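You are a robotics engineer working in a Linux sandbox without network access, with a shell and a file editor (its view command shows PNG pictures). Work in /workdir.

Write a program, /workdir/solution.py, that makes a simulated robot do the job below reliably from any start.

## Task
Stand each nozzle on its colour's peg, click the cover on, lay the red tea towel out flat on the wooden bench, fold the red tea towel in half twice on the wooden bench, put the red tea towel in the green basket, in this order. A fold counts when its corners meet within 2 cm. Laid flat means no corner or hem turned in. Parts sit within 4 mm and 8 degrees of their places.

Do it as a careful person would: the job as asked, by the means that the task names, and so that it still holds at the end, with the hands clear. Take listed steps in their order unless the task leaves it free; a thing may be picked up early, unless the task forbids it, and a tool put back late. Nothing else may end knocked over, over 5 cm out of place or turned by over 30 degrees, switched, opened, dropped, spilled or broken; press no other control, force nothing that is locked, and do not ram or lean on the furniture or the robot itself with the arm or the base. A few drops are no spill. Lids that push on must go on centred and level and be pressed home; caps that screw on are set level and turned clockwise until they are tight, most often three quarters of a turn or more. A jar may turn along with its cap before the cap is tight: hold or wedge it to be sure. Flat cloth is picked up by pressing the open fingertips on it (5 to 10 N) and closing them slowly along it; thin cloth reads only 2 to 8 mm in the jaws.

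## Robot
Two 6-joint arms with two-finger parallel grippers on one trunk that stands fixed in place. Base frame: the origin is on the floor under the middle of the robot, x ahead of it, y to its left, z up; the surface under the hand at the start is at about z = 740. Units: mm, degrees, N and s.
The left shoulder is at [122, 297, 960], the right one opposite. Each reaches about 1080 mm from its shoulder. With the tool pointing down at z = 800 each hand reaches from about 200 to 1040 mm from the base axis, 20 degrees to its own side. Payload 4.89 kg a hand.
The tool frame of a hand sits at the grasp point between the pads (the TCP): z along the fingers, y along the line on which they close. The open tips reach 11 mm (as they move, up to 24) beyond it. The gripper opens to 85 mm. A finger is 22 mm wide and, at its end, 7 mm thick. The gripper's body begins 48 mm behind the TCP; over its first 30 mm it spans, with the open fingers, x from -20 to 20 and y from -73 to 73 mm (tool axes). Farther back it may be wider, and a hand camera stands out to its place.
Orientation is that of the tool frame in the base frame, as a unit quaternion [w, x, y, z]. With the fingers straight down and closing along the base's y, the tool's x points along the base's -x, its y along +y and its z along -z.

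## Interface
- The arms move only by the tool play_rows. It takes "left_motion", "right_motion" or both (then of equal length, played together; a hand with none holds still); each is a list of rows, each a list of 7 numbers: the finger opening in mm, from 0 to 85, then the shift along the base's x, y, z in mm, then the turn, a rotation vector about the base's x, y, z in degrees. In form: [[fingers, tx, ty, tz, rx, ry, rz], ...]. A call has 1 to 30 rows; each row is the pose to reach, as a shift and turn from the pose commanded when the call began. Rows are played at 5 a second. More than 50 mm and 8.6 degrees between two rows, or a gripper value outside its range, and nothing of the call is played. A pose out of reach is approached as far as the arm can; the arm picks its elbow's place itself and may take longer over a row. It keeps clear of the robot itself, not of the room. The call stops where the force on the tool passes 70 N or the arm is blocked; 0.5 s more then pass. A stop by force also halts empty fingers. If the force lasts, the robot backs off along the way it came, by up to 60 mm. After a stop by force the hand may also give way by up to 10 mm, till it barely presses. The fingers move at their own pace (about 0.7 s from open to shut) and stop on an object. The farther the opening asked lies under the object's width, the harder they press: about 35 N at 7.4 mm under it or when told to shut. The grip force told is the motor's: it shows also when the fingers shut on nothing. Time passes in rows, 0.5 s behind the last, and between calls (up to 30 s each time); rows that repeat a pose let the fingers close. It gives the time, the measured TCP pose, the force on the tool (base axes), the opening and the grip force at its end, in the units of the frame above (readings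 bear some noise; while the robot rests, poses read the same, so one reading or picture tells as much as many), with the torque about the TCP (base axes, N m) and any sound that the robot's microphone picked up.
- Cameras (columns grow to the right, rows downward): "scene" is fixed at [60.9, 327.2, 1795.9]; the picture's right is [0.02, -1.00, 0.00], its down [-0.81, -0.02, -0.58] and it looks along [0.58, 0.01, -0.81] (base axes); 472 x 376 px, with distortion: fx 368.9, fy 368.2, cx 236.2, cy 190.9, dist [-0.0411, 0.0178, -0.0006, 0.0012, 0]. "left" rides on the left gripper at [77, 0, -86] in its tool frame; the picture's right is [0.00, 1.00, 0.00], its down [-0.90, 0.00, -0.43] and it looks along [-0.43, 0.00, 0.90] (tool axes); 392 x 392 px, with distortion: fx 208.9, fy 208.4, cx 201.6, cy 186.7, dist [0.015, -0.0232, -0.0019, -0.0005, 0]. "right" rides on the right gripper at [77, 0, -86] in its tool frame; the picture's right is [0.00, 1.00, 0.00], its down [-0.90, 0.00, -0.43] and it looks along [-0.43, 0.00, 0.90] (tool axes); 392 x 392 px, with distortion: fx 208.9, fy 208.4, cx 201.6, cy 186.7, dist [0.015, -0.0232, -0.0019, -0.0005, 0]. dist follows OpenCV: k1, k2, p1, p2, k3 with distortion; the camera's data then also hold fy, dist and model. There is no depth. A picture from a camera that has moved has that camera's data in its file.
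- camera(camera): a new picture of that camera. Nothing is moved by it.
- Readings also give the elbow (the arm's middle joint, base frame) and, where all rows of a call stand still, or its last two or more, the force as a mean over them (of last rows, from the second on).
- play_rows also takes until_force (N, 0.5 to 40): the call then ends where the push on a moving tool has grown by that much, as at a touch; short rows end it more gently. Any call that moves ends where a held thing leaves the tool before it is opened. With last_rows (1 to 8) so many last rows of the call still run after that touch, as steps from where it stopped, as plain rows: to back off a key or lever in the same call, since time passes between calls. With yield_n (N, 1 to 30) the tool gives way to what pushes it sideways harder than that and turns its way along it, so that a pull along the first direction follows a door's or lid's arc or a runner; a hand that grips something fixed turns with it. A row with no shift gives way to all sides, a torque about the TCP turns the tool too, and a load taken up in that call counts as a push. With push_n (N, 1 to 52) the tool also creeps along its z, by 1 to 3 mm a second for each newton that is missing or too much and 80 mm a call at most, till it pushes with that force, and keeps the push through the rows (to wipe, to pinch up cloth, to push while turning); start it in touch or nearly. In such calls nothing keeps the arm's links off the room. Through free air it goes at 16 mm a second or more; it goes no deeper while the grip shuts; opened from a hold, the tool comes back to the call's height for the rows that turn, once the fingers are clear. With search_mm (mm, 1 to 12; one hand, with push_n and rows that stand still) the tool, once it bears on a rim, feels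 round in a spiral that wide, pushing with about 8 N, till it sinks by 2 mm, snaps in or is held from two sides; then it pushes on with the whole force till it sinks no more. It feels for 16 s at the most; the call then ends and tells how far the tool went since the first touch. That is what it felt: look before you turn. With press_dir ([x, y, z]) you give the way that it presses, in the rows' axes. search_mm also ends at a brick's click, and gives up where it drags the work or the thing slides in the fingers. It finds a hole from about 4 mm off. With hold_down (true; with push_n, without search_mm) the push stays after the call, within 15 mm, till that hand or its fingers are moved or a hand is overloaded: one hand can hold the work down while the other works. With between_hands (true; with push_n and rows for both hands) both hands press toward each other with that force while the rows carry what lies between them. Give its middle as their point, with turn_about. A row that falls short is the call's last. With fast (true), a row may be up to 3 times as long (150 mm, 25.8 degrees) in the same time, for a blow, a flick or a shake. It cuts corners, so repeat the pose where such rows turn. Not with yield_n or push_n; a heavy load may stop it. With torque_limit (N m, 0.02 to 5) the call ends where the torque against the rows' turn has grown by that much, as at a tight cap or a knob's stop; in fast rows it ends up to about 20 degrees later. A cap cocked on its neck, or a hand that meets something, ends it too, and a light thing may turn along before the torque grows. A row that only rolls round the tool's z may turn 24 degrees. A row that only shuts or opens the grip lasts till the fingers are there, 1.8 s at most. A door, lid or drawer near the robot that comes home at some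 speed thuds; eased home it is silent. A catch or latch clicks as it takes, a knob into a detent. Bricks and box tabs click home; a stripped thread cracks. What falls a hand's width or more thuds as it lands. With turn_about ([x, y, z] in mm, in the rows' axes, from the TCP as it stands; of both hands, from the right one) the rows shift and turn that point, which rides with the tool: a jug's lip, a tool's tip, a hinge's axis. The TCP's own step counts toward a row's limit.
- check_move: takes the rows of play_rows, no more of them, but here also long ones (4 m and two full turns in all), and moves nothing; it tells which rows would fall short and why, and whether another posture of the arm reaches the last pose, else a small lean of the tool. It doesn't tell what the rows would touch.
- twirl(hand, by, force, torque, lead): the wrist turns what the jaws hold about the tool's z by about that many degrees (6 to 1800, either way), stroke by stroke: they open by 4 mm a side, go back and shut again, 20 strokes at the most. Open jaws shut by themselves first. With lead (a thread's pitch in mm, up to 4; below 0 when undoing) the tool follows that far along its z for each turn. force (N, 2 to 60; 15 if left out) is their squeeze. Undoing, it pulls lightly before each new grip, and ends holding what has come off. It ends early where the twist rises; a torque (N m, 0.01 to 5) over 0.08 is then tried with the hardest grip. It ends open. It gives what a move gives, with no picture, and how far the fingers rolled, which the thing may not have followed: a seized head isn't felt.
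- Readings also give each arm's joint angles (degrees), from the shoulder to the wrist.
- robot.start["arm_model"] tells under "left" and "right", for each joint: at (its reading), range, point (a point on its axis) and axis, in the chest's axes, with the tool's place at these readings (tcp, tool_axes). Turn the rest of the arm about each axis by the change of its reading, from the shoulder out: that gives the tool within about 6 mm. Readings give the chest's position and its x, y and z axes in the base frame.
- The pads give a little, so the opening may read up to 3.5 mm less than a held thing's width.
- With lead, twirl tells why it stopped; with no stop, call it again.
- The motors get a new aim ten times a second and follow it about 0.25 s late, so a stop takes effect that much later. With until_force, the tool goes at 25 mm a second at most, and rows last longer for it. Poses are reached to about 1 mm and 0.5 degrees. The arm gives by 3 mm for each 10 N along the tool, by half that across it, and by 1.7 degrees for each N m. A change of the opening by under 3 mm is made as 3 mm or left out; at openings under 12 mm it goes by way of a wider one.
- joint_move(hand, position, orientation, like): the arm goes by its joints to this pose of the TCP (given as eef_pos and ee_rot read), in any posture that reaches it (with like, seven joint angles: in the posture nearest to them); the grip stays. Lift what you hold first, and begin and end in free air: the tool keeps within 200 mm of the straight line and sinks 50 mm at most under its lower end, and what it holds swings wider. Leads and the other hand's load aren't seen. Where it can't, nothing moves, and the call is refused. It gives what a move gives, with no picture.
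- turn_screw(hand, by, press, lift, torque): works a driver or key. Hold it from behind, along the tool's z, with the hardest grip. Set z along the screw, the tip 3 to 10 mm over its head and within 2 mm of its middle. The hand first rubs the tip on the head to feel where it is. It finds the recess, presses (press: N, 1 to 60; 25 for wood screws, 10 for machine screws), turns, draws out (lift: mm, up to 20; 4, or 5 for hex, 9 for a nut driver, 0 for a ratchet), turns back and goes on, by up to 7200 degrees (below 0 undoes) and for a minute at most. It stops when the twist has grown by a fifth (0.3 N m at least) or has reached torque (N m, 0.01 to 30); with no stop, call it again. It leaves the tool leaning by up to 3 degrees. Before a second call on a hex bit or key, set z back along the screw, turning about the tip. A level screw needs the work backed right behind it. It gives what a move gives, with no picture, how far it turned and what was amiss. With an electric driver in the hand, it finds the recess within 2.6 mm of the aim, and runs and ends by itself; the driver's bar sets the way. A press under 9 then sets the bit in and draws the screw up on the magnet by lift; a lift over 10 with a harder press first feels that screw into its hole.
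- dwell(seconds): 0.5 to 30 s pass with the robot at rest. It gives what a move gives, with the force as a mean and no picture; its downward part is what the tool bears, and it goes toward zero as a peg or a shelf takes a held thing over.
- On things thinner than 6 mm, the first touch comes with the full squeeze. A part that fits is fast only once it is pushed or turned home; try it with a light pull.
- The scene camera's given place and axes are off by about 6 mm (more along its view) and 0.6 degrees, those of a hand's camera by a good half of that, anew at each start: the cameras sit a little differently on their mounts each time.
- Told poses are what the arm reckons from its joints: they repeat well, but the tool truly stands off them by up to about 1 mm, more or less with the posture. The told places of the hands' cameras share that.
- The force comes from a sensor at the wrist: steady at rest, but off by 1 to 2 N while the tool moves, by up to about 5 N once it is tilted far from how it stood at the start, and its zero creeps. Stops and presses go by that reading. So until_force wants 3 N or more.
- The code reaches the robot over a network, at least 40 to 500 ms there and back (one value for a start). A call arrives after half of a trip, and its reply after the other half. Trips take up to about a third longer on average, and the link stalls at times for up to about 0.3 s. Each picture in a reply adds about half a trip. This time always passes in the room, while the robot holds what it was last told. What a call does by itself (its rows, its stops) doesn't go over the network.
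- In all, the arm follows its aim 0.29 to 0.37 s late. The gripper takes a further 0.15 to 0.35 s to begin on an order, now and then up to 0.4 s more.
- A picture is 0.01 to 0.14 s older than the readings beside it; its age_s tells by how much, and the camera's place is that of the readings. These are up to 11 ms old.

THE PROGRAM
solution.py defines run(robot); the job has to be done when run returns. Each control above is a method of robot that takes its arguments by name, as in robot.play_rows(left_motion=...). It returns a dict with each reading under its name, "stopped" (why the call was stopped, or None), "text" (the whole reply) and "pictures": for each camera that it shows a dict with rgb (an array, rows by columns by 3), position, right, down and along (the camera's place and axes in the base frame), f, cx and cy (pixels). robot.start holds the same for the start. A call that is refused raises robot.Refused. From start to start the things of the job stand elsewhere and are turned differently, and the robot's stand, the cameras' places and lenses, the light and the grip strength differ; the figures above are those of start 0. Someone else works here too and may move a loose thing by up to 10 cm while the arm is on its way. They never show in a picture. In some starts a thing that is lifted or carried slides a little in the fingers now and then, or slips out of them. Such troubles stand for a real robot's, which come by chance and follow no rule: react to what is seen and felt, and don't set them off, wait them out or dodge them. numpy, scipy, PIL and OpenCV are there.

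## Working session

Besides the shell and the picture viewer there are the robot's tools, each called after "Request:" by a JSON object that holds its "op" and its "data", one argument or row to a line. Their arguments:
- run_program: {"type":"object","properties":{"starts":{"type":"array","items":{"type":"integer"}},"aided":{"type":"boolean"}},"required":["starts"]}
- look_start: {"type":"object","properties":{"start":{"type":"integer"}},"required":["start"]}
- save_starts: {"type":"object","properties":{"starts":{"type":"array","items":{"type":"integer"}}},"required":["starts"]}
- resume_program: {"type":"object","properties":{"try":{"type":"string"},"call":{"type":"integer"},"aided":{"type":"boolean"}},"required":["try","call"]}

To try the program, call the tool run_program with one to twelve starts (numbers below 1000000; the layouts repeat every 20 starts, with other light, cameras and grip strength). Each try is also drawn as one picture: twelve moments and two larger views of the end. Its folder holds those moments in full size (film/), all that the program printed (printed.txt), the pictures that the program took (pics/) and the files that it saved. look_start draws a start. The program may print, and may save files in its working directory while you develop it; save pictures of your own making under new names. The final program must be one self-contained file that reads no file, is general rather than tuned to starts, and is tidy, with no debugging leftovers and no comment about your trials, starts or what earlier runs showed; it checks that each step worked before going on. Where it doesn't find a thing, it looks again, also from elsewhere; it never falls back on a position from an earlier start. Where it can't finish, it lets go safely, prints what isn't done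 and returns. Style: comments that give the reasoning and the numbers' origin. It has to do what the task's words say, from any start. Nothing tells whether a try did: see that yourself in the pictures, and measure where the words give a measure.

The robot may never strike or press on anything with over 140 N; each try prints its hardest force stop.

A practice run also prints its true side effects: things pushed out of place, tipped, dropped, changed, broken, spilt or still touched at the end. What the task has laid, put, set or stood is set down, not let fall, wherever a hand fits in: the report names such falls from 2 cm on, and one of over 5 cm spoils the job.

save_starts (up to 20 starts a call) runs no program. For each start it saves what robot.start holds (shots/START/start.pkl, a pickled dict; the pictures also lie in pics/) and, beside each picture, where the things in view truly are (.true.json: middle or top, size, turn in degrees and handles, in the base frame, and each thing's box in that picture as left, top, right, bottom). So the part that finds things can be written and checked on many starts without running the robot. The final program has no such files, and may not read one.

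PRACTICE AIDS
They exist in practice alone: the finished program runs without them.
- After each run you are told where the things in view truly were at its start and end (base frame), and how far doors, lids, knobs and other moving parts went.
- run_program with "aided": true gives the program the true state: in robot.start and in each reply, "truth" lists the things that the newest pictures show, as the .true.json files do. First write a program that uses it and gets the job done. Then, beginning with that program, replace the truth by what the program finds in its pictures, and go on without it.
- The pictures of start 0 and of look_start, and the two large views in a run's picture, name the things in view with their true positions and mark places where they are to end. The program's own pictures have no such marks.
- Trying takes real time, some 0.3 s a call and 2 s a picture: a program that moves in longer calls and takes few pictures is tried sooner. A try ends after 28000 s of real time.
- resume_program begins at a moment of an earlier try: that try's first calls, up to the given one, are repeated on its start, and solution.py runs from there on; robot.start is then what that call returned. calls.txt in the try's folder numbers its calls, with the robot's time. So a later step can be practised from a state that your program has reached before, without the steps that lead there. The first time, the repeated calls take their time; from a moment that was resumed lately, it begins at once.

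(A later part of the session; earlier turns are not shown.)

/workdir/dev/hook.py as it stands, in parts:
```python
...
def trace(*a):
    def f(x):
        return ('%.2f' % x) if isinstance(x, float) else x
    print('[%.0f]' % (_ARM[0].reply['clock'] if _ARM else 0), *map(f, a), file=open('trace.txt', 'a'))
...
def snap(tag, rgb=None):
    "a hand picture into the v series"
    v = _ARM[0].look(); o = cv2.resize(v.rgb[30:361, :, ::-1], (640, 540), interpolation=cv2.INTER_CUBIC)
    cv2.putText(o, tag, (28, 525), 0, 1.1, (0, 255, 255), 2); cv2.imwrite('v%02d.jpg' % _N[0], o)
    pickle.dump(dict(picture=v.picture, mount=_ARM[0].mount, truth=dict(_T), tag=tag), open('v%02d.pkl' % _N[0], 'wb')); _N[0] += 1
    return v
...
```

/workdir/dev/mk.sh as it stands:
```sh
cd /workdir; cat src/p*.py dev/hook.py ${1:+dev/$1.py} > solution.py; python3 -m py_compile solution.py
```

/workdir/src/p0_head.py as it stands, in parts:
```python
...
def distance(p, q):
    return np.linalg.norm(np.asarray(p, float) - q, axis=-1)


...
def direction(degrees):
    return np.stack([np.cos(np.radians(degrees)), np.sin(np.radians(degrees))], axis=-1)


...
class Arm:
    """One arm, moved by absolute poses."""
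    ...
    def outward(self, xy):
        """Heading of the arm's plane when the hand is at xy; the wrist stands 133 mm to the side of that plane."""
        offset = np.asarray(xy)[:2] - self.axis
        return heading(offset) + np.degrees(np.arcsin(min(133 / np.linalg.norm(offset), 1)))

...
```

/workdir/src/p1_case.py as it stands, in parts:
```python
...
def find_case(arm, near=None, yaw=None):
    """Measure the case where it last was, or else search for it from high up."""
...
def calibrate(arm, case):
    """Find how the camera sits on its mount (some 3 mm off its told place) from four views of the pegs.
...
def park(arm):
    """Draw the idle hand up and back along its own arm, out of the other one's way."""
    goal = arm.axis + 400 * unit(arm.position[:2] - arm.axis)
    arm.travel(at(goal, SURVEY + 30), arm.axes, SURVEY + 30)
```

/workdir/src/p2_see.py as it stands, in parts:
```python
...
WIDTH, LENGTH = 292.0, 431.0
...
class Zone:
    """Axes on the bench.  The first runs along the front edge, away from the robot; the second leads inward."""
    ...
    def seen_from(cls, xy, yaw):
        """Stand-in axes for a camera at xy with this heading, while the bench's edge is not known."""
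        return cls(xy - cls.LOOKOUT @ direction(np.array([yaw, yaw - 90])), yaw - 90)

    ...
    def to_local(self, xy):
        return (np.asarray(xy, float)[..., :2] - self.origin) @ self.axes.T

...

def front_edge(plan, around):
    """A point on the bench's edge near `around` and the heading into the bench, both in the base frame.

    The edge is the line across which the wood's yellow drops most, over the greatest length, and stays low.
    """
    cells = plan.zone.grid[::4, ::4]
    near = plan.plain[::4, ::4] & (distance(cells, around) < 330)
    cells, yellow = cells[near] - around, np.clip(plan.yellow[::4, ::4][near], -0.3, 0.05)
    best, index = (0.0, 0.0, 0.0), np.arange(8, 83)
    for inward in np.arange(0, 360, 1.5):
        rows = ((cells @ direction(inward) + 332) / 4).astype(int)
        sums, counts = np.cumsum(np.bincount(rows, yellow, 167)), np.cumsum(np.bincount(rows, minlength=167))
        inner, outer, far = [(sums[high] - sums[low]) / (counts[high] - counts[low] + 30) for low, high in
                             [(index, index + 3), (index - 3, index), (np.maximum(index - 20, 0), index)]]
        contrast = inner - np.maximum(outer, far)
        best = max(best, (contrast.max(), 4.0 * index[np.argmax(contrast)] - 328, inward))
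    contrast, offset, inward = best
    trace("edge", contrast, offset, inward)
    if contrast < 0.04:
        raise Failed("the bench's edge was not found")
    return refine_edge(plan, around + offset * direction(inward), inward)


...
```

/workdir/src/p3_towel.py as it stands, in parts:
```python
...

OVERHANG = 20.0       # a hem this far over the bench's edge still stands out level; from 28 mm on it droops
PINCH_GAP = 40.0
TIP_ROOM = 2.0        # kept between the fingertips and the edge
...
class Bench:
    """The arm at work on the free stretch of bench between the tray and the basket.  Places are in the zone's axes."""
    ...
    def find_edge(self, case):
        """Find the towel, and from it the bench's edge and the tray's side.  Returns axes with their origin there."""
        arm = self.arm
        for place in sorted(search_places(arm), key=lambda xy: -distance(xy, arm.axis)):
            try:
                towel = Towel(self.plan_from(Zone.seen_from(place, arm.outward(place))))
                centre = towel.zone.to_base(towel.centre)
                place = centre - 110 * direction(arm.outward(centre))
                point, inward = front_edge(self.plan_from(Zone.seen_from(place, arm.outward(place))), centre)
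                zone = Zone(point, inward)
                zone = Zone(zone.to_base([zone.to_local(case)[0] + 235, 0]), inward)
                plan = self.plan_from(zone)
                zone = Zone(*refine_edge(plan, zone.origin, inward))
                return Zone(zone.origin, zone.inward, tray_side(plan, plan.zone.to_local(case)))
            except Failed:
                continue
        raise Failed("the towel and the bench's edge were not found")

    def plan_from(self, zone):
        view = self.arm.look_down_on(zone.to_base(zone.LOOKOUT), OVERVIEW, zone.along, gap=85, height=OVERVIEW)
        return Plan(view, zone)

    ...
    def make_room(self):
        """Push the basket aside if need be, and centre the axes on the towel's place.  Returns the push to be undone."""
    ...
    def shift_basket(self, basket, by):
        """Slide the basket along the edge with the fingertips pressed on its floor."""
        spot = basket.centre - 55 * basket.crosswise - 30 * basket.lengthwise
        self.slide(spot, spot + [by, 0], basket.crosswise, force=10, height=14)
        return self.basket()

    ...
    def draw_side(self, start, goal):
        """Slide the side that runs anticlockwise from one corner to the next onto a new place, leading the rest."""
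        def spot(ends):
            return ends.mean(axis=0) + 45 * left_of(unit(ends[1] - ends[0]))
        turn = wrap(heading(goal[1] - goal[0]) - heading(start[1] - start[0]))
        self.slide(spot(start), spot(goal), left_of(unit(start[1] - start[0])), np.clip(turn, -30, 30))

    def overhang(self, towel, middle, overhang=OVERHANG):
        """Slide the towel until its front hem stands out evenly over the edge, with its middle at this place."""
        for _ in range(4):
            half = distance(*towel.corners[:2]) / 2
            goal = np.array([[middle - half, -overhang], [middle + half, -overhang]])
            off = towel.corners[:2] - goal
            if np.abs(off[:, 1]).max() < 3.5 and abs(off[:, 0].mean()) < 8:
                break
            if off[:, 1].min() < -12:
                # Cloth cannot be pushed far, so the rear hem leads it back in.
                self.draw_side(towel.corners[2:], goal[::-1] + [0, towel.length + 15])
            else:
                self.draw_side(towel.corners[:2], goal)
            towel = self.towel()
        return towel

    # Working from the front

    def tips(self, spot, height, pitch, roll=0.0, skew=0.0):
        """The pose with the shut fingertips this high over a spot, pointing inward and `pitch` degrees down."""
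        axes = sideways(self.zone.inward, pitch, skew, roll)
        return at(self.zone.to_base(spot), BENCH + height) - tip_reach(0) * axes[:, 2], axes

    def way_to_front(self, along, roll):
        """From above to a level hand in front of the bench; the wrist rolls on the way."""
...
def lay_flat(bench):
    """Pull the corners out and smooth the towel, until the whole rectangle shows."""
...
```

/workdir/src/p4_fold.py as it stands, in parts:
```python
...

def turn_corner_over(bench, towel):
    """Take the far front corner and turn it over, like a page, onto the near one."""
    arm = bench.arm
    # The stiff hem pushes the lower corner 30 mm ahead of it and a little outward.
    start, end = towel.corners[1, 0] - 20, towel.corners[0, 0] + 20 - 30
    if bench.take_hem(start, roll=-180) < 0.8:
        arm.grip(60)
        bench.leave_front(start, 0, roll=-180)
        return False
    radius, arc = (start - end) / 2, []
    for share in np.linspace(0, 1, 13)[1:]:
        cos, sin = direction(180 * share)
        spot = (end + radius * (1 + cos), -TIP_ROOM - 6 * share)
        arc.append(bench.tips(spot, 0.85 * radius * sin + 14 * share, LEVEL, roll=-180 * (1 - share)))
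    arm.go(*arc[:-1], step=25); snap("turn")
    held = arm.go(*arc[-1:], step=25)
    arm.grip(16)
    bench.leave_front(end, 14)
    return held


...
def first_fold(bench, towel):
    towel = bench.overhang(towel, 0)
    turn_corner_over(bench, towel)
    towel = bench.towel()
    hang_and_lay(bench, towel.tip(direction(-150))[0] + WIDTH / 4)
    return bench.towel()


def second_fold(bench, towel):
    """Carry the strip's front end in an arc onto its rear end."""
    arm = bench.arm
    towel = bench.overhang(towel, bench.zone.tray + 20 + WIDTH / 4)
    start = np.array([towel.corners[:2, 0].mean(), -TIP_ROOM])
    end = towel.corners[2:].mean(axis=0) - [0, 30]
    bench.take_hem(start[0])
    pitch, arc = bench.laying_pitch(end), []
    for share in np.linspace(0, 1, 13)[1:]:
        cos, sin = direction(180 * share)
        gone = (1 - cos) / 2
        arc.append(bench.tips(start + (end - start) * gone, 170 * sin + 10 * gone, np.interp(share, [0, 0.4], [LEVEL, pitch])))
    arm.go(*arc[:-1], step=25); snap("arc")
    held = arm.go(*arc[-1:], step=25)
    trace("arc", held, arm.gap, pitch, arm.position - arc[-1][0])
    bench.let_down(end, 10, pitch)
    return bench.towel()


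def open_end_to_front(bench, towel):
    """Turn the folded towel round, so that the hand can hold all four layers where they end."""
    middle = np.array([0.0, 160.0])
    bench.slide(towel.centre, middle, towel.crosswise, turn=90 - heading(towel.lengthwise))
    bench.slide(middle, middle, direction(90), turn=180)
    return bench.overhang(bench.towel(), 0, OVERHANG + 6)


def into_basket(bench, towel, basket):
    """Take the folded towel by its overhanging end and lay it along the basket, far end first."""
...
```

View /workdir/tmp/a.png

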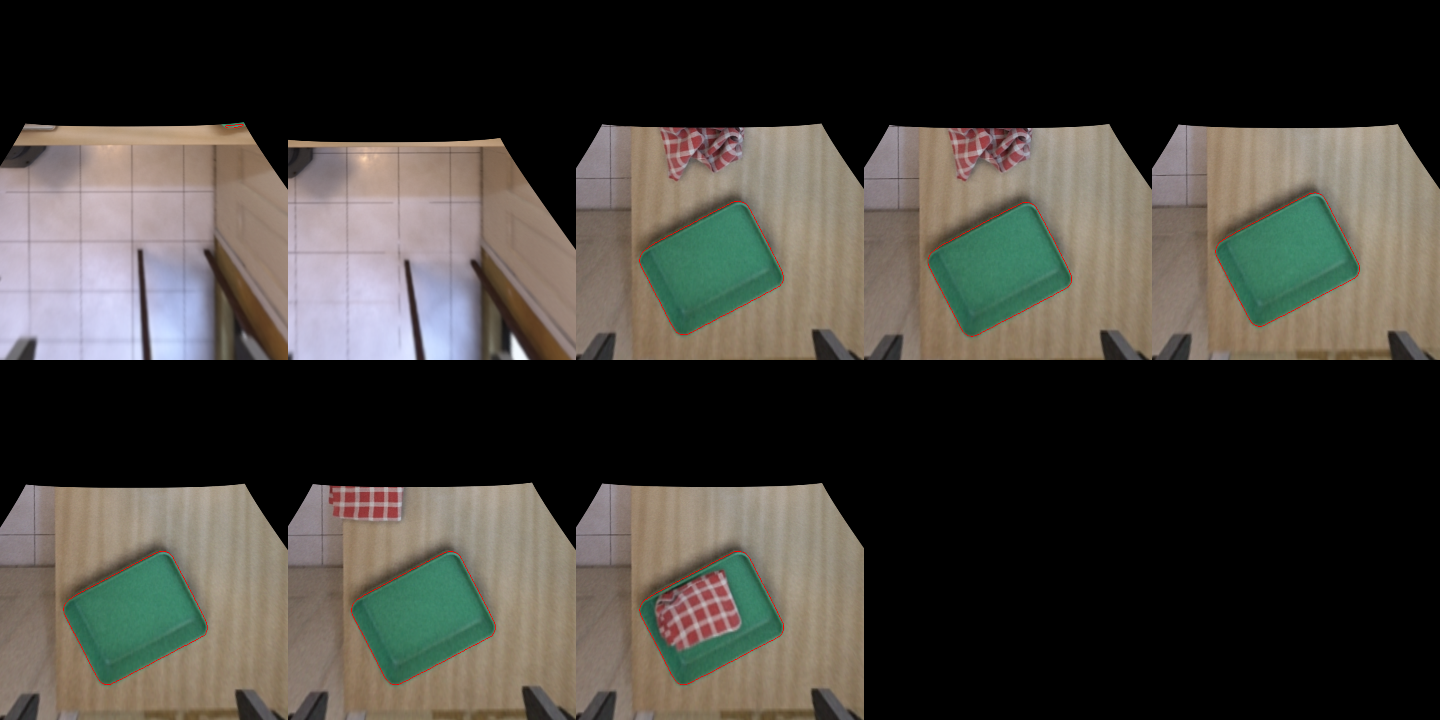

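```bash
cd /workdir && grep edge runs/029_start*/trace.txt | grep -v TOWEL; python3 - <<'E'
s=open('src/p2_see.py').read()
s=s.replace('''def front_edge(plan, around):
    """A point on the bench's edge near `around` and the heading into the bench, both in the base frame.

    The edge is the line across which the wood's yellow drops most, over the greatest length, and stays low.
    """''','''def front_edge(plan, around, case, robot):
    """A point on the bench's edge near `around` and the heading into the bench, both in the base frame.

    Of the lines that part the case from the robot, it is the one across which the wood's yellow drops most.
    """''')
s=s.replace('''        contrast = inner - np.maximum(outer, far)
''','''        inside, outside = (np.array([case, robot]) - around) @ direction(inward) - (4.0 * index[:, None] - 328).T[0][:, None].T if False else None
''') if False else s
s=s.replace('''        contrast = inner - np.maximum(outer, far)
        best = max(best, (contrast.max(), 4.0 * index[np.argmax(contrast)] - 328, inward))
''','''        parts = ((robot - around) @ direction(inward) < offsets - 80) & (offsets < (case - around) @ direction(inward) - 80)
        contrast = (inner - np.maximum(outer, far)) * parts
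        best = max(best, (contrast.max(), offsets[np.argmax(contrast)], inward))
''').replace('''    best, index = (0.0, 0.0, 0.0), np.arange(8, 83)
''','''    best, index = (0.0, 0.0, 0.0), np.arange(8, 83)
    offsets = 4.0 * index - 328
''')
open('src/p2_see.py','w').write(s)
s=open('src/p3_towel.py').read()
s=s.replace('''                point, inward = front_edge(self.plan_from(Zone.seen_from(place, arm.outward(place))), centre)
''','''                plan = self.plan_from(Zone.seen_from(place, arm.outward(place)))
                point, inward = front_edge(plan, centre, case, arm.axis)
''')
a=s.index("    def overhang("); b=s.index("    # Working from the front")
s=s[:a]+'''    def draw_in(self, towel, middle):
        """Bring a towel wholly onto the bench, led by its rear hem, since cloth cannot be pushed far."""
        for _ in range(3):
            if towel.corners[:2, 1].min() > 0:
                break
            half = distance(*towel.corners[2:]) / 2
            rear = towel.corners[2:, 1].mean() - towel.corners[:2, 1].min() + 22
            self.draw_side(towel.corners[2:], np.array([[middle + half, rear], [middle - half, rear]]))
            towel = self.towel()
        return towel

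    def overhang(self, towel, middle, overhang=OVERHANG):
        """Slide the towel until its front hem stands out evenly over the edge, with its middle at this place.

        Returns the towel and its front corners.  These sag and seem too short, so they are told from the rear ones.
        """
        towel = self.draw_in(towel, middle)
        front, half = towel.corners[:2], distance(*towel.corners[:2]) / 2
        sides = distance(front, towel.corners[:1:-1])
        goal = np.array([[middle - half, -overhang], [middle + half, -overhang]])
        for _ in range(3):
            # The first 3 mm of a slide only take up slack.
            self.draw_side(front, goal - [0, 3])
            towel = self.towel()
            front = np.column_stack([towel.corners[:2, 0], towel.corners[:1:-1, 1] - sides])
            if front[:, 1].max() < 5 - overhang:
                break
        trace("front", front.ravel(), sides)
        return towel, front

'''+s[b:]
s=s.replace("OVERHANG = 20.0       # a hem this far over the bench's edge still stands out level; from 28 mm on it droops","OVERHANG = 19.0       # a hem this far over the bench's edge only sags; from 28 mm on it hangs down")
open('src/p3_towel.py','w').write(s)
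s=open('src/p4_fold.py').read()
s=s.replace("def turn_corner_over(bench, towel):","def turn_corner_over(bench, front):").replace("towel.corners[1, 0] - 20, towel.corners[0, 0] + 20 - 30","front[1, 0] - 20, front[0, 0] + 20 - 30")
s=s.replace('''    towel = bench.overhang(towel, 0)
    turn_corner_over(bench, towel)
''','''    towel, front = bench.overhang(towel, 0)
    turn_corner_over(bench, front)
''').replace('''WIDTH / 4)
    return bench.towel()''','''WIDTH / 4)
    return bench.draw_in(bench.towel(), bench.zone.tray + 20 + WIDTH / 4)''')
s=s.replace('''    towel = bench.overhang(towel, bench.zone.tray + 20 + WIDTH / 4)
    start = np.array([towel.corners[:2, 0].mean(), -TIP_ROOM])
    end = towel.corners[2:].mean(axis=0) - [0, 30]''','''    towel, front = bench.overhang(towel, bench.zone.tray + 20 + WIDTH / 4)
    start = np.array([front[:, 0].mean(), -TIP_ROOM])
    end = towel.corners[2:].mean(axis=0) + [0, front[:, 1].mean() + TIP_ROOM - 13]''')
s=s.replace("return bench.overhang(bench.towel(), 0, OVERHANG + 6)","return bench.overhang(bench.towel(), 0, OVERHANG + 6)[0]")
open('src/p4_fold.py','w').write(s)
E
cat > dev/t2.py <<'E'
def run(robot):
    arm = Arm(robot, "left")
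    park(Arm(robot, "right"))
    case = find_case(arm); calibrate(arm, case); case = find_case(arm, case.centre)
    bench = Bench(arm, case)
    pushed = bench.make_room()
    towel = lay_flat(bench)
    towel = first_fold(bench, towel)
    if towel.length < 400 or towel.width > 175: return
    towel = second_fold(bench, towel)
    if towel.length > 250 or towel.width > 180: return
    if pushed: bench.shift_basket(bench.basket(), -pushed)
    towel = open_end_to_front(bench, bench.towel())
    basket = bench.basket()
    into_basket(bench, bench.towel(), basket)
    basket = bench.basket(); snap('end')
    w = _T['red tea towel']; trace('END', (bench.zone.to_local(w['own_corners']) - basket.centre).round().astype(int).tolist(), w['lies_open'], w['top_z'])
E
sh dev/mk.sh t2
```

```text
runs/029_start0/trace.txt:[30] edge 0.07 -200.00 315.00
runs/029_start1/trace.txt:[27] edge 0.06 -180.00 45.00
runs/029_start11/trace.txt:[25] edge 0.12 -184.00 315.00
runs/029_start2/trace.txt:[34] edge 0.14 -196.00 315.00
runs/029_start3/trace.txt:[32] edge 0.08 -200.00 315.00
runs/029_start5/trace.txt:[28] edge 0.12 -200.00 315.00
```

Request:
{"op": "run_program", "data": {
  "starts": [1,2,3,5,11],
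  "aided": true
}}

```text
start 1: the program ran to its end; ended at 432 s after 172 calls; force stops 0; side effects: none; picture: runs/030_start1/film.png
truly, at the start (base frame, mm): red piping nozzle middle [548.0, 127.0, 766.0], turned -135.0 degrees; orange piping nozzle middle [438.0, 151.0, 766.0], turned -135.0 degrees; yellow piping nozzle middle [615.0, 59.0, 766.0], turned -135.0 degrees; green piping nozzle middle [481.0, 194.0, 766.0], turned -135.0 degrees; blue piping nozzle middle [573.0, 17.0, 766.0], turned -135.0 degrees; purple piping nozzle middle [506.0, 84.0, 766.0], turned -135.0 degrees; case cover middle [575.0, 264.0, 784.0], turned -135.0 degrees; red tea towel middle [812.0, 389.0, 759.0], its own corners [[909.0, 390.0, 741.0], [893.0, 317.0, 741.0], [693.0, 431.0, 741.0], [820.0, 535.0, 741.0]], 26% lying open; wooden bench top [960.0, 256.0, 740.0], turned -135.0 degrees; towel basket top [1059.0, 611.0, 744.0], turned -147.0 degrees; nozzle case middle [685.0, 153.0, 765.0], turned -135.0 degrees; nozzle tray middle [582.0, 161.0, 746.0], turned -135.0 degrees
truly, at the end (base frame, mm): red piping nozzle middle [548.0, 127.0, 766.0], turned -135.0 degrees; orange piping nozzle middle [438.0, 151.0, 766.0], turned -135.0 degrees; yellow piping nozzle middle [615.0, 59.0, 766.0], turned -135.0 degrees; green piping nozzle middle [481.0, 194.0, 766.0], turned -135.0 degrees; blue piping nozzle middle [573.0, 17.0, 766.0], turned -135.0 degrees; purple piping nozzle middle [506.0, 84.0, 766.0], turned -135.0 degrees; case cover middle [575.0, 264.0, 784.0], turned -135.0 degrees; red tea towel middle [1043.0, 621.0, 749.0], its own corners [[1032.0, 742.0, 767.0], [1033.0, 742.0, 761.0], [1018.0, 744.0, 753.0], [1017.0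, 705.0, 746.0]], 26% lying open; wooden bench top [960.0, 256.0, 740.0], turned -135.0 degrees; towel basket top [1059.0, 611.0, 744.0], turned -147.0 degrees

start 2: the program ran to its end; ended at 391 s after 147 calls; force stops 0; side effects: none; picture: runs/030_start2/film.png
truly, at the start (base frame, mm): red piping nozzle middle [477.0, 339.0, 766.0], turned -135.0 degrees; orange piping nozzle middle [368.0, 363.0, 766.0], turned -135.0 degrees; yellow piping nozzle middle [544.0, 272.0, 766.0], turned -135.0 degrees; green piping nozzle middle [410.0, 406.0, 766.0], turned -135.0 degrees; blue piping nozzle middle [502.0, 229.0, 766.0], turned -135.0 degrees; purple piping nozzle middle [435.0, 296.0, 766.0], turned -135.0 degrees; case cover middle [504.0, 476.0, 784.0], turned -135.0 degrees; red tea towel middle [741.0, 601.0, 759.0], its own corners [[838.0, 602.0, 741.0], [822.0, 529.0, 741.0], [622.0, 643.0, 741.0], [749.0, 747.0, 741.0]], 26% lying open; wooden bench top [890.0, 468.0, 740.0], turned -135.0 degrees; towel basket top [915.0, 792.0, 744.0], turned -145.0 degrees; nozzle tray middle [511.0, 373.0, 746.0], turned -135.0 degrees; nozzle case middle [614.0, 366.0, 765.0], turned -135.0 degrees; nozzle leaflet middle [868.0, 74.0, 873.0], turned -138.0 degrees
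truly, at the end (base frame, mm): red piping nozzle middle [477.0, 339.0, 766.0], turned -135.0 degrees; orange piping nozzle middle [368.0, 363.0, 766.0], turned -135.0 degrees; yellow piping nozzle middle [544.0, 272.0, 766.0], turned -135.0 degrees; green piping nozzle middle [410.0, 406.0, 766.0], turned -135.0 degrees; blue piping nozzle middle [502.0, 229.0, 766.0], turned -135.0 degrees; purple piping nozzle middle [435.0, 296.0, 766.0], turned -135.0 degrees; case cover middle [504.0, 476.0, 784.0], turned -135.0 degrees; red tea towel middle [893.0, 806.0, 748.0], its own corners [[884.0, 934.0, 745.0], [861.0, 918.0, 751.0], [878.0, 922.0, 745.0], [866.0, 855.0, 745.0]], 28% lying open; wooden bench top [890.0, 468.0, 740.0], turned -135.0 degrees; towel basket top [916.0, 792.0, 744.0], turned -146.0 degrees; green basket middle [916.0, 792.0, 760.0], turned -146.0 degrees

start 3: the program ran to its end; ended at 357 s after 128 calls; force stops 0; side effects: none; picture: runs/030_start3/film.png
truly, at the start (base frame, mm): red piping nozzle middle [477.0, 197.0, 766.0], turned -135.0 degrees; orange piping nozzle middle [368.0, 222.0, 766.0], turned -135.0 degrees; yellow piping nozzle middle [544.0, 130.0, 766.0], turned -135.0 degrees; green piping nozzle middle [410.0, 264.0, 766.0], turned -135.0 degrees; blue piping nozzle middle [502.0, 88.0, 766.0], turned -135.0 degrees; purple piping nozzle middle [435.0, 155.0, 766.0], turned -135.0 degrees; case cover middle [504.0, 334.0, 784.0], turned -135.0 degrees; red tea towel middle [741.0, 460.0, 759.0], its own corners [[838.0, 461.0, 741.0], [822.0, 387.0, 741.0], [622.0, 502.0, 741.0], [749.0, 606.0, 741.0]], 26% lying open; wooden bench top [890.0, 327.0, 740.0], turned -135.0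 degrees; towel basket top [1032.0, 706.0, 744.0], turned -139.0 degrees; nozzle leaflet middle [855.0, -64.0, 873.0], turned -138.0 degrees; nozzle case middle [614.0, 224.0, 765.0], turned -135.0 degrees; nozzle tray middle [511.0, 231.0, 746.0], turned -135.0 degrees
truly, at the end (base frame, mm): red piping nozzle middle [477.0, 197.0, 766.0], turned -135.0 degrees; orange piping nozzle middle [368.0, 222.0, 766.0], turned -135.0 degrees; yellow piping nozzle middle [544.0, 130.0, 766.0], turned -135.0 degrees; green piping nozzle middle [410.0, 264.0, 766.0], turned -135.0 degrees; blue piping nozzle middle [502.0, 88.0, 766.0], turned -135.0 degrees; purple piping nozzle middle [435.0, 155.0, 766.0], turned -135.0 degrees; case cover middle [504.0, 334.0, 784.0], turned -135.0 degrees; red tea towel middle [1018.0, 704.0, 749.0], its own corners [[995.0, 834.0, 745.0], [970.0, 814.0, 755.0], [1047.0, 768.0, 754.0], [994.0, 742.0, 745.0]], 27% lying open; wooden bench top [890.0, 327.0, 740.0], turned -135.0 degrees; towel basket top [1032.0, 706.0, 744.0], turned -139.0 degrees
truly, parts that move: door lever turns from 0 (shut) to 40 (open) degrees: -0 at the start, -0 to -0 on the way, -0 at the end

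start 5: the program ran to its end; ended at 199 s after 80 calls; force stops 0; side effects: none; picture: runs/030_start5/film.png
truly, at the start (base frame, mm): red piping nozzle middle [513.0, 91.0, 766.0], turned -135.0 degrees; orange piping nozzle middle [403.0, 116.0, 766.0], turned -135.0 degrees; yellow piping nozzle middle [580.0, 24.0, 766.0], turned -135.0 degrees; green piping nozzle middle [445.0, 158.0, 766.0], turned -135.0 degrees; blue piping nozzle middle [537.0, -18.0, 766.0], turned -135.0 degrees; purple piping nozzle middle [470.0, 49.0, 766.0], turned -135.0 degrees; case cover middle [540.0, 228.0, 784.0], turned -135.0 degrees; red tea towel middle [777.0, 354.0, 759.0], its own corners [[874.0, 355.0, 741.0], [857.0, 281.0, 741.0], [657.0, 396.0, 741.0], [785.0, 500.0, 741.0]], 26% lying open; wooden bench top [925.0, 221.0, 740.0], turned -135.0 degrees; towel basket top [989.0, 544.0, 744.0], turned -133.0 degrees; nozzle case middle [650.0, 118.0, 765.0], turned -135.0 degrees; nozzle tray middle [547.0, 125.0, 746.0], turned -135.0 degrees; nozzle leaflet middle [896.0, -212.0, 873.0], turned -135.0 degrees
truly, at the end (base frame, mm): red piping nozzle middle [513.0, 91.0, 766.0], turned -135.0 degrees; orange piping nozzle middle [403.0, 116.0, 766.0], turned -135.0 degrees; yellow piping nozzle middle [580.0, 24.0, 766.0], turned -135.0 degrees; green piping nozzle middle [445.0, 158.0, 766.0], turned -135.0 degrees; blue piping nozzle middle [537.0, -18.0, 766.0], turned -135.0 degrees; purple piping nozzle middle [470.0, 49.0, 766.0], turned -135.0 degrees; case cover middle [540.0, 228.0, 784.0], turned -135.0 degrees; red tea towel middle [739.0, 316.0, 744.0], its own corners [[508.0, 369.0, 742.0], [651.0, 545.0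, 722.0], [800.0, 297.0, 742.0], [859.0, 179.0, 744.0]], 74% lying open; wooden bench top [925.0, 221.0, 740.0], turned -135.0 degrees; towel basket top [989.0, 544.0, 744.0], turned -133.0 degrees; nozzle case middle [650.0, 118.0, 765.0], turned -135.0 degrees; nozzle leaflet middle [896.0, -212.0, 873.0], turned -135.0 degrees; nozzle tray middle [547.0, 125.0, 746.0], turned -135.0 degrees; green basket middle [989.0, 544.0, 760.0], turned -133.0 degrees

start 11: the program ran to its end; ended at 203 s after 90 calls; force stops 0; side effects: towel basket was pushed out of place; picture: runs/030_start11/film.png
truly, at the start (base frame, mm): red piping nozzle middle [583.0, 233.0, 766.0], turned -135.0 degrees; orange piping nozzle middle [474.0, 257.0, 766.0], turned -135.0 degrees; yellow piping nozzle middle [651.0, 165.0, 766.0], turned -135.0 degrees; green piping nozzle middle [516.0, 300.0, 766.0], turned -135.0 degrees; blue piping nozzle middle [608.0, 123.0, 766.0], turned -135.0 degrees; purple piping nozzle middle [541.0, 190.0, 766.0], turned -135.0 degrees; case cover middle [610.0, 370.0, 784.0], turned -135.0 degrees; red tea towel middle [846.0, 495.0, 759.0], its own corners [[944.0, 497.0, 741.0], [928.0, 422.0, 741.0], [731.0, 543.0, 741.0], [847.0, 643.0, 741.0]], 26% lying open; wooden bench top [996.0, 362.0, 740.0], turned -135.0 degrees; towel basket top [1039.0, 665.0, 744.0], turned -111.0 degrees; nozzle tray middle [617.0, 267.0, 746.0], turned -135.0 degrees; nozzle case middle [721.0, 260.0, 765.0], turned -135.0 degrees
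truly, at the end (base frame, mm): red piping nozzle middle [583.0, 233.0, 766.0], turned -135.0 degrees; orange piping nozzle middle [474.0, 257.0, 766.0], turned -135.0 degrees; yellow piping nozzle middle [651.0, 165.0, 766.0], turned -135.0 degrees; green piping nozzle middle [516.0, 300.0, 766.0], turned -135.0 degrees; blue piping nozzle middle [608.0, 123.0, 766.0], turned -135.0 degrees; purple piping nozzle middle [541.0, 190.0, 766.0], turned -135.0 degrees; case cover middle [610.0, 370.0, 784.0], turned -135.0 degrees; red tea towel middle [828.0, 433.0, 745.0], its own corners [[603.0, 487.0, 742.0], [693.0, 606.0, 744.0], [860.0, 379.0, 754.0], [966.0, 276.0, 742.0]], 62% lying open; wooden bench top [996.0, 362.0, 740.0], turned -135.0 degrees; towel basket top [1083.0, 709.0, 744.0], turned -111.0 degrees; nozzle case middle [721.0, 260.0, 765.0], turned -135.0 degrees; nozzle leaflet middle [969.0, -50.0, 873.0], turned -135.0 degrees; nozzle tray middle [617.0, 267.0, 746.0], turned -135.0 degrees
```

```bash
cd /workdir && wc -l src/*.py dev/*.py && cat src/p0_head.py
```

```text
   229 src/p0_head.py
   405 src/p1_case.py
   194 src/p2_see.py
   276 src/p3_towel.py
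   111 src/p4_fold.py
   115 dev/base.py
    20 dev/cam.py
    13 dev/e1.py
    15 dev/e2.py
    11 dev/e3.py
    16 dev/e4.py
    17 dev/e5.py
    12 dev/e6.py
    26 dev/e7.py
    17 dev/e8.py
   165 dev/f0.py
     7 dev/f1.py
     6 dev/f10.py
    15 dev/f2.py
     7 dev/f3.py
     9 dev/f4.py
     5 dev/f5.py
    15 dev/f6.py
    12 dev/f7.py
     7 dev/f8.py
    10 dev/f9.py
    18 dev/from.py
    20 dev/grid.py
    62 dev/hook.py
    28 dev/kin.py
    27 dev/layouts.py
    11 dev/lib.py
    14 dev/mont.py
     5 dev/r1.py
    35 dev/r2.py
    13 dev/show.py
     8 dev/sum.py
     8 dev/t1.py
    17 dev/t2.py
    44 dev/tv.py
  2045 total
"""Stand six nozzles on their pegs, click the cover on, spread a tea towel, fold it twice, put it in its basket.

Units are mm, degrees and N in the robot's base frame.  The left hand does all the work, as the right one does not
reach the free part of the bench.  Every place comes from the left hand's camera; the constants below are sizes of
the robot and of the parts.
"""
import itertools

import cv2
import numpy as np
from scipy import ndimage
from scipy.optimize import least_squares
from scipy.spatial.transform import Rotation

BENCH = 740.0            # height of the work top, from the robot's description
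SHOULDER = 960.0         # height of the shoulders
CAMERA_AHEAD = 77.0      # the hand camera stands this far out along the tool's x
UP = np.array([0.0, 0.0, 1.0])


class Failed(Exception):
    """A step of the job could not be done."""


# ---------------------------------------------------------------------------------------------------- geometry

def unit(vector):
    vector = np.asarray(vector, float)
    return vector / max(np.linalg.norm(vector), 1e-9)


def distance(p, q):
    return np.linalg.norm(np.asarray(p, float) - q, axis=-1)


def heading(vector):
    return float(np.degrees(np.arctan2(vector[1], vector[0])))


def direction(degrees):
    return np.stack([np.cos(np.radians(degrees)), np.sin(np.radians(degrees))], axis=-1)


def left_of(vector):
    return np.array([-vector[1], vector[0]])


def wrap(degrees, period=360.0):
    return (degrees + period / 2) % period - period / 2


def at(xy, z):
    """Points of the plane lifted to the height z."""
    xy = np.asarray(xy, float)
    return np.concatenate([xy, np.full(xy.shape[:-1] + (1,), float(z))], axis=-1)


def circle(xy, z, radius, count=36):
    return at(np.asarray(xy) + radius * direction(np.arange(count) * 360 / count), z)


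def turned(axis, degrees):
    return Rotation.from_rotvec(unit(axis) * degrees, degrees=True).as_matrix()


def downward(yaw, lean=0.0):
    """Fingers down, closing across the heading `yaw`, with the camera behind; `lean` tips them along it."""
    return turned(UP, yaw) @ turned([0, 1, 0], -lean) @ np.diag([-1.0, 1.0, -1.0])


def sideways(yaw, pitch, skew=0.0, roll=0.0):
    """A hand whose jaws lie in the plane of a cloth that runs away along `yaw` and `pitch` degrees downward.

    `skew` turns the fingers to the left within that plane.  The camera is on the right, or with a roll of -180
    on the left.
    """
    across = at(direction(yaw + 90), 0)
    return turned(across, pitch) @ turned(UP, skew) @ turned(across, -90) @ downward(yaw + 90) @ turned(UP, roll)


def tip_reach(gap):
    """How far the fingertips lie beyond the TCP: they swing on 57 mm links, from 11 mm open to 24 mm shut."""
    return np.sqrt(57.0 ** 2 - (gap / 2 - 6) ** 2) - 33.0


# --------------------------------------------------------------------------------------------------------- arm

class Arm:
    """One arm, moved by absolute poses."""

    def __init__(self, robot, hand):
        self.robot, self.hand = robot, hand
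        self.axis = np.array(robot.start["arm_model"][hand]["point"][0][:2])
        self.mount = np.zeros(6)      # shift and turn of the camera off its told place, in its own axes
        self.asked_gap = 85.0
        self._read(robot.start)

    def _read(self, reply):
        self.reply = reply
        self.position = np.array(reply[self.hand + "_eef_pos"], float)
        w, x, y, z = reply[self.hand + "_ee_rot"]
        self.axes = Rotation.from_quat([x, y, z, w]).as_matrix()
        self.force = np.array(reply[self.hand + "_force"], float)
        self.gap = reply[self.hand + "_finger_gap"]
        # Rows count from the commanded pose, which under load lies beyond the measured one by the arm's give:
        # 0.3 mm/N along the tool and half that across.  Readings under 2.5 N may be the sensor's drift.
        self.commanded = self.position.copy()
        if np.linalg.norm(self.force) > 2.5:
            self.commanded -= self.axes @ (self.axes.T @ self.force * [0.15, 0.15, 0.3])

    def play(self, poses, **options):
        """Play (gap, position, axes) rows.  Returns why the call was stopped, or None."""
        for first in range(0, len(poses), 30):
            part = poses[first:first + 30]
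            rows = [[float(gap), *map(float, position - self.commanded),
                     *map(float, Rotation.from_matrix(axes @ self.axes.T).as_rotvec(degrees=True))]
                    for gap, position, axes in part]
            self._read(self.robot.play_rows(**{self.hand + "_motion": rows}, **options))
            self.asked_gap = part[-1][0]
            if self.reply["stopped"]:
                return self.reply["stopped"]
        return None

    def move(self, *waypoints, gap=None, step=45.0, rest=1, **options):
        """Go through (position, axes) waypoints on straight lines; axes of None keep the orientation."""
        gap = self.asked_gap if gap is None else gap
        position, axes, poses = self.commanded, self.axes, []
        for goal, goal_axes in waypoints:
            goal, goal_axes = np.asarray(goal, float), axes if goal_axes is None else goal_axes
            turn = Rotation.from_matrix(goal_axes @ axes.T).as_rotvec(degrees=True)
            # A row may take 50 mm and 8.6 degrees.
            count = max(1, int(np.ceil(max(distance(goal, position) / step, np.linalg.norm(turn) / 7.5))))
            poses += [(gap, position + (goal - position) * share,
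                       Rotation.from_rotvec(turn * share, degrees=True).as_matrix() @ axes)
                      for share in np.arange(1, count + 1) / count]
            position, axes = goal, goal_axes
        return self.play(poses + [(gap, position, axes)] * rest, **options)

    def go(self, *waypoints, **options):
        """Move through free air.  Returns False if what the hand held has slipped out, which ends the move."""
        stopped = self.move(*waypoints, **options)
        if stopped and "left the tool" not in stopped:
            raise Failed(f"the arm was stopped on its way ({stopped})")
        return not stopped

    def travel(self, goal, axes, height, gap=None):
        """Rise to `height`, cross over and come down on the goal."""
        start, goal = self.commanded, np.asarray(goal, float)
        route = [(at(start[:2], height), None)] if start[2] < height - 3 else []
        # The wrist cannot turn through the heading that points back at the arm's base, so a long turn is split.
        before = wrap(heading(self.axes[:, 1]) - 90 - self.outward(start))
        after = wrap(heading(axes[:, 1]) - 90 - self.outward(goal))
        over = at(goal[:2], max(height, goal[2]))
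        if abs(after - before) > 140:
            middle = (at(start[:2], max(height, start[2])) + over) / 2
            route.append((middle, downward(self.outward(middle) + (before + after) / 2)))
        route.append((over, axes))
        if goal[2] < height - 0.5:
            route.append((goal, axes))
        if not self.go(*route, gap=gap):
            self.go(*route[-2:], gap=gap)

    def grip(self, gap):
        """Set the fingers and return the opening they come to."""
        self.play([(gap, self.commanded, self.axes)] * 3)
        return self.gap

    def outward(self, xy):
        """Heading of the arm's plane when the hand is at xy; the wrist stands 133 mm to the side of that plane."""
        offset = np.asarray(xy)[:2] - self.axis
        return heading(offset) + np.degrees(np.arcsin(min(133 / np.linalg.norm(offset), 1)))

    def reaches(self, position, axes):
        """Whether the pose can be reached with the elbow still a little bent; the lengths are the arm model's."""
        wrist = position - 242 * axes[:, 2] - at(self.axis, SHOULDER)
        ahead = at(direction(self.outward(wrist[:2] + self.axis)), 0)
        forearm_end = wrist - 100 * unit(np.cross(axes[:, 2], np.cross(UP, ahead)))
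        return np.hypot(forearm_end @ ahead, forearm_end[2]) < 810

    def easy_yaw(self, xy, yaw):
        """Of the two headings that close the fingers on the same line, the one nearer the wrist's middle."""
        return self.outward(xy) + wrap(yaw - self.outward(xy), 180)

    def look(self):
        return View(self.robot.camera(camera=self.hand)["pictures"][self.hand], self.mount)

    def look_down_on(self, xy, z, yaw=None, gap=None, height=860.0):
        """Take a picture with the camera straight above xy and the TCP at the height z."""
        yaw = self.outward(xy) if yaw is None else yaw
        self.travel(at(xy + CAMERA_AHEAD * direction(yaw), z), downward(yaw), min(height, z), gap)
        return self.look()


# ------------------------------------------------------------------------------------------------------ camera

class View:
    """A picture of a hand camera, with the camera's place corrected by `mount`."""

    def __init__(self, picture, mount):
        self.picture, self.rgb = picture, picture["rgb"]
        told = np.array([picture["right"], picture["down"], picture["along"]], float)
        self.axes = Rotation.from_rotvec(mount[3:], degrees=True).as_matrix() @ told
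        self.position = np.array(picture["position"], float) + mount[:3] @ told
        self.lens = np.array([[picture["f"], 0, picture["cx"]], [0, picture["fy"], picture["cy"]], [0, 0, 1]])
        self.distortion = np.array(picture["dist"], float)

    def pixels(self, points):
        local = (np.asarray(points, float) - self.position) @ self.axes.T
        depth = np.maximum(local[..., 2], 1.0)
        x, y = local[..., 0] / depth, local[..., 1] / depth
        k1, k2, p1, p2, k3 = self.distortion
        r2 = np.minimum(x * x + y * y, 2.2)    # beyond the picture's corners the polynomial would fold back
        radial = 1 + r2 * (k1 + r2 * (k2 + r2 * k3))
        u = x * radial + 2 * p1 * x * y + p2 * (r2 + 2 * x * x)
        v = y * radial + 2 * p2 * x * y + p1 * (r2 + 2 * y * y)
        return np.stack([u, v], axis=-1) * self.lens.diagonal()[:2] + self.lens[:2, 2]

    def on_plane(self, pixel, z):
        x, y = cv2.undistortPoints(np.array([[pixel]], float), self.lens, self.distortion).ravel()
        ray = np.array([x, y, 1.0]) @ self.axes
        return (self.position + ray * (z - self.position[2]) / min(ray[2], -0.05))[:2]

    def sample(self, image, points):
        """Values of an image of this view at a grid of points in the room."""
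        where = self.pixels(points).astype(np.float32)
        return cv2.remap(image, where[..., 0], where[..., 1], cv2.INTER_LINEAR)

    def hsv(self):
        return cv2.cvtColor(cv2.GaussianBlur(self.rgb.astype(np.float32) / 255, (0, 0), 0.8), cv2.COLOR_RGB2HSV)
```

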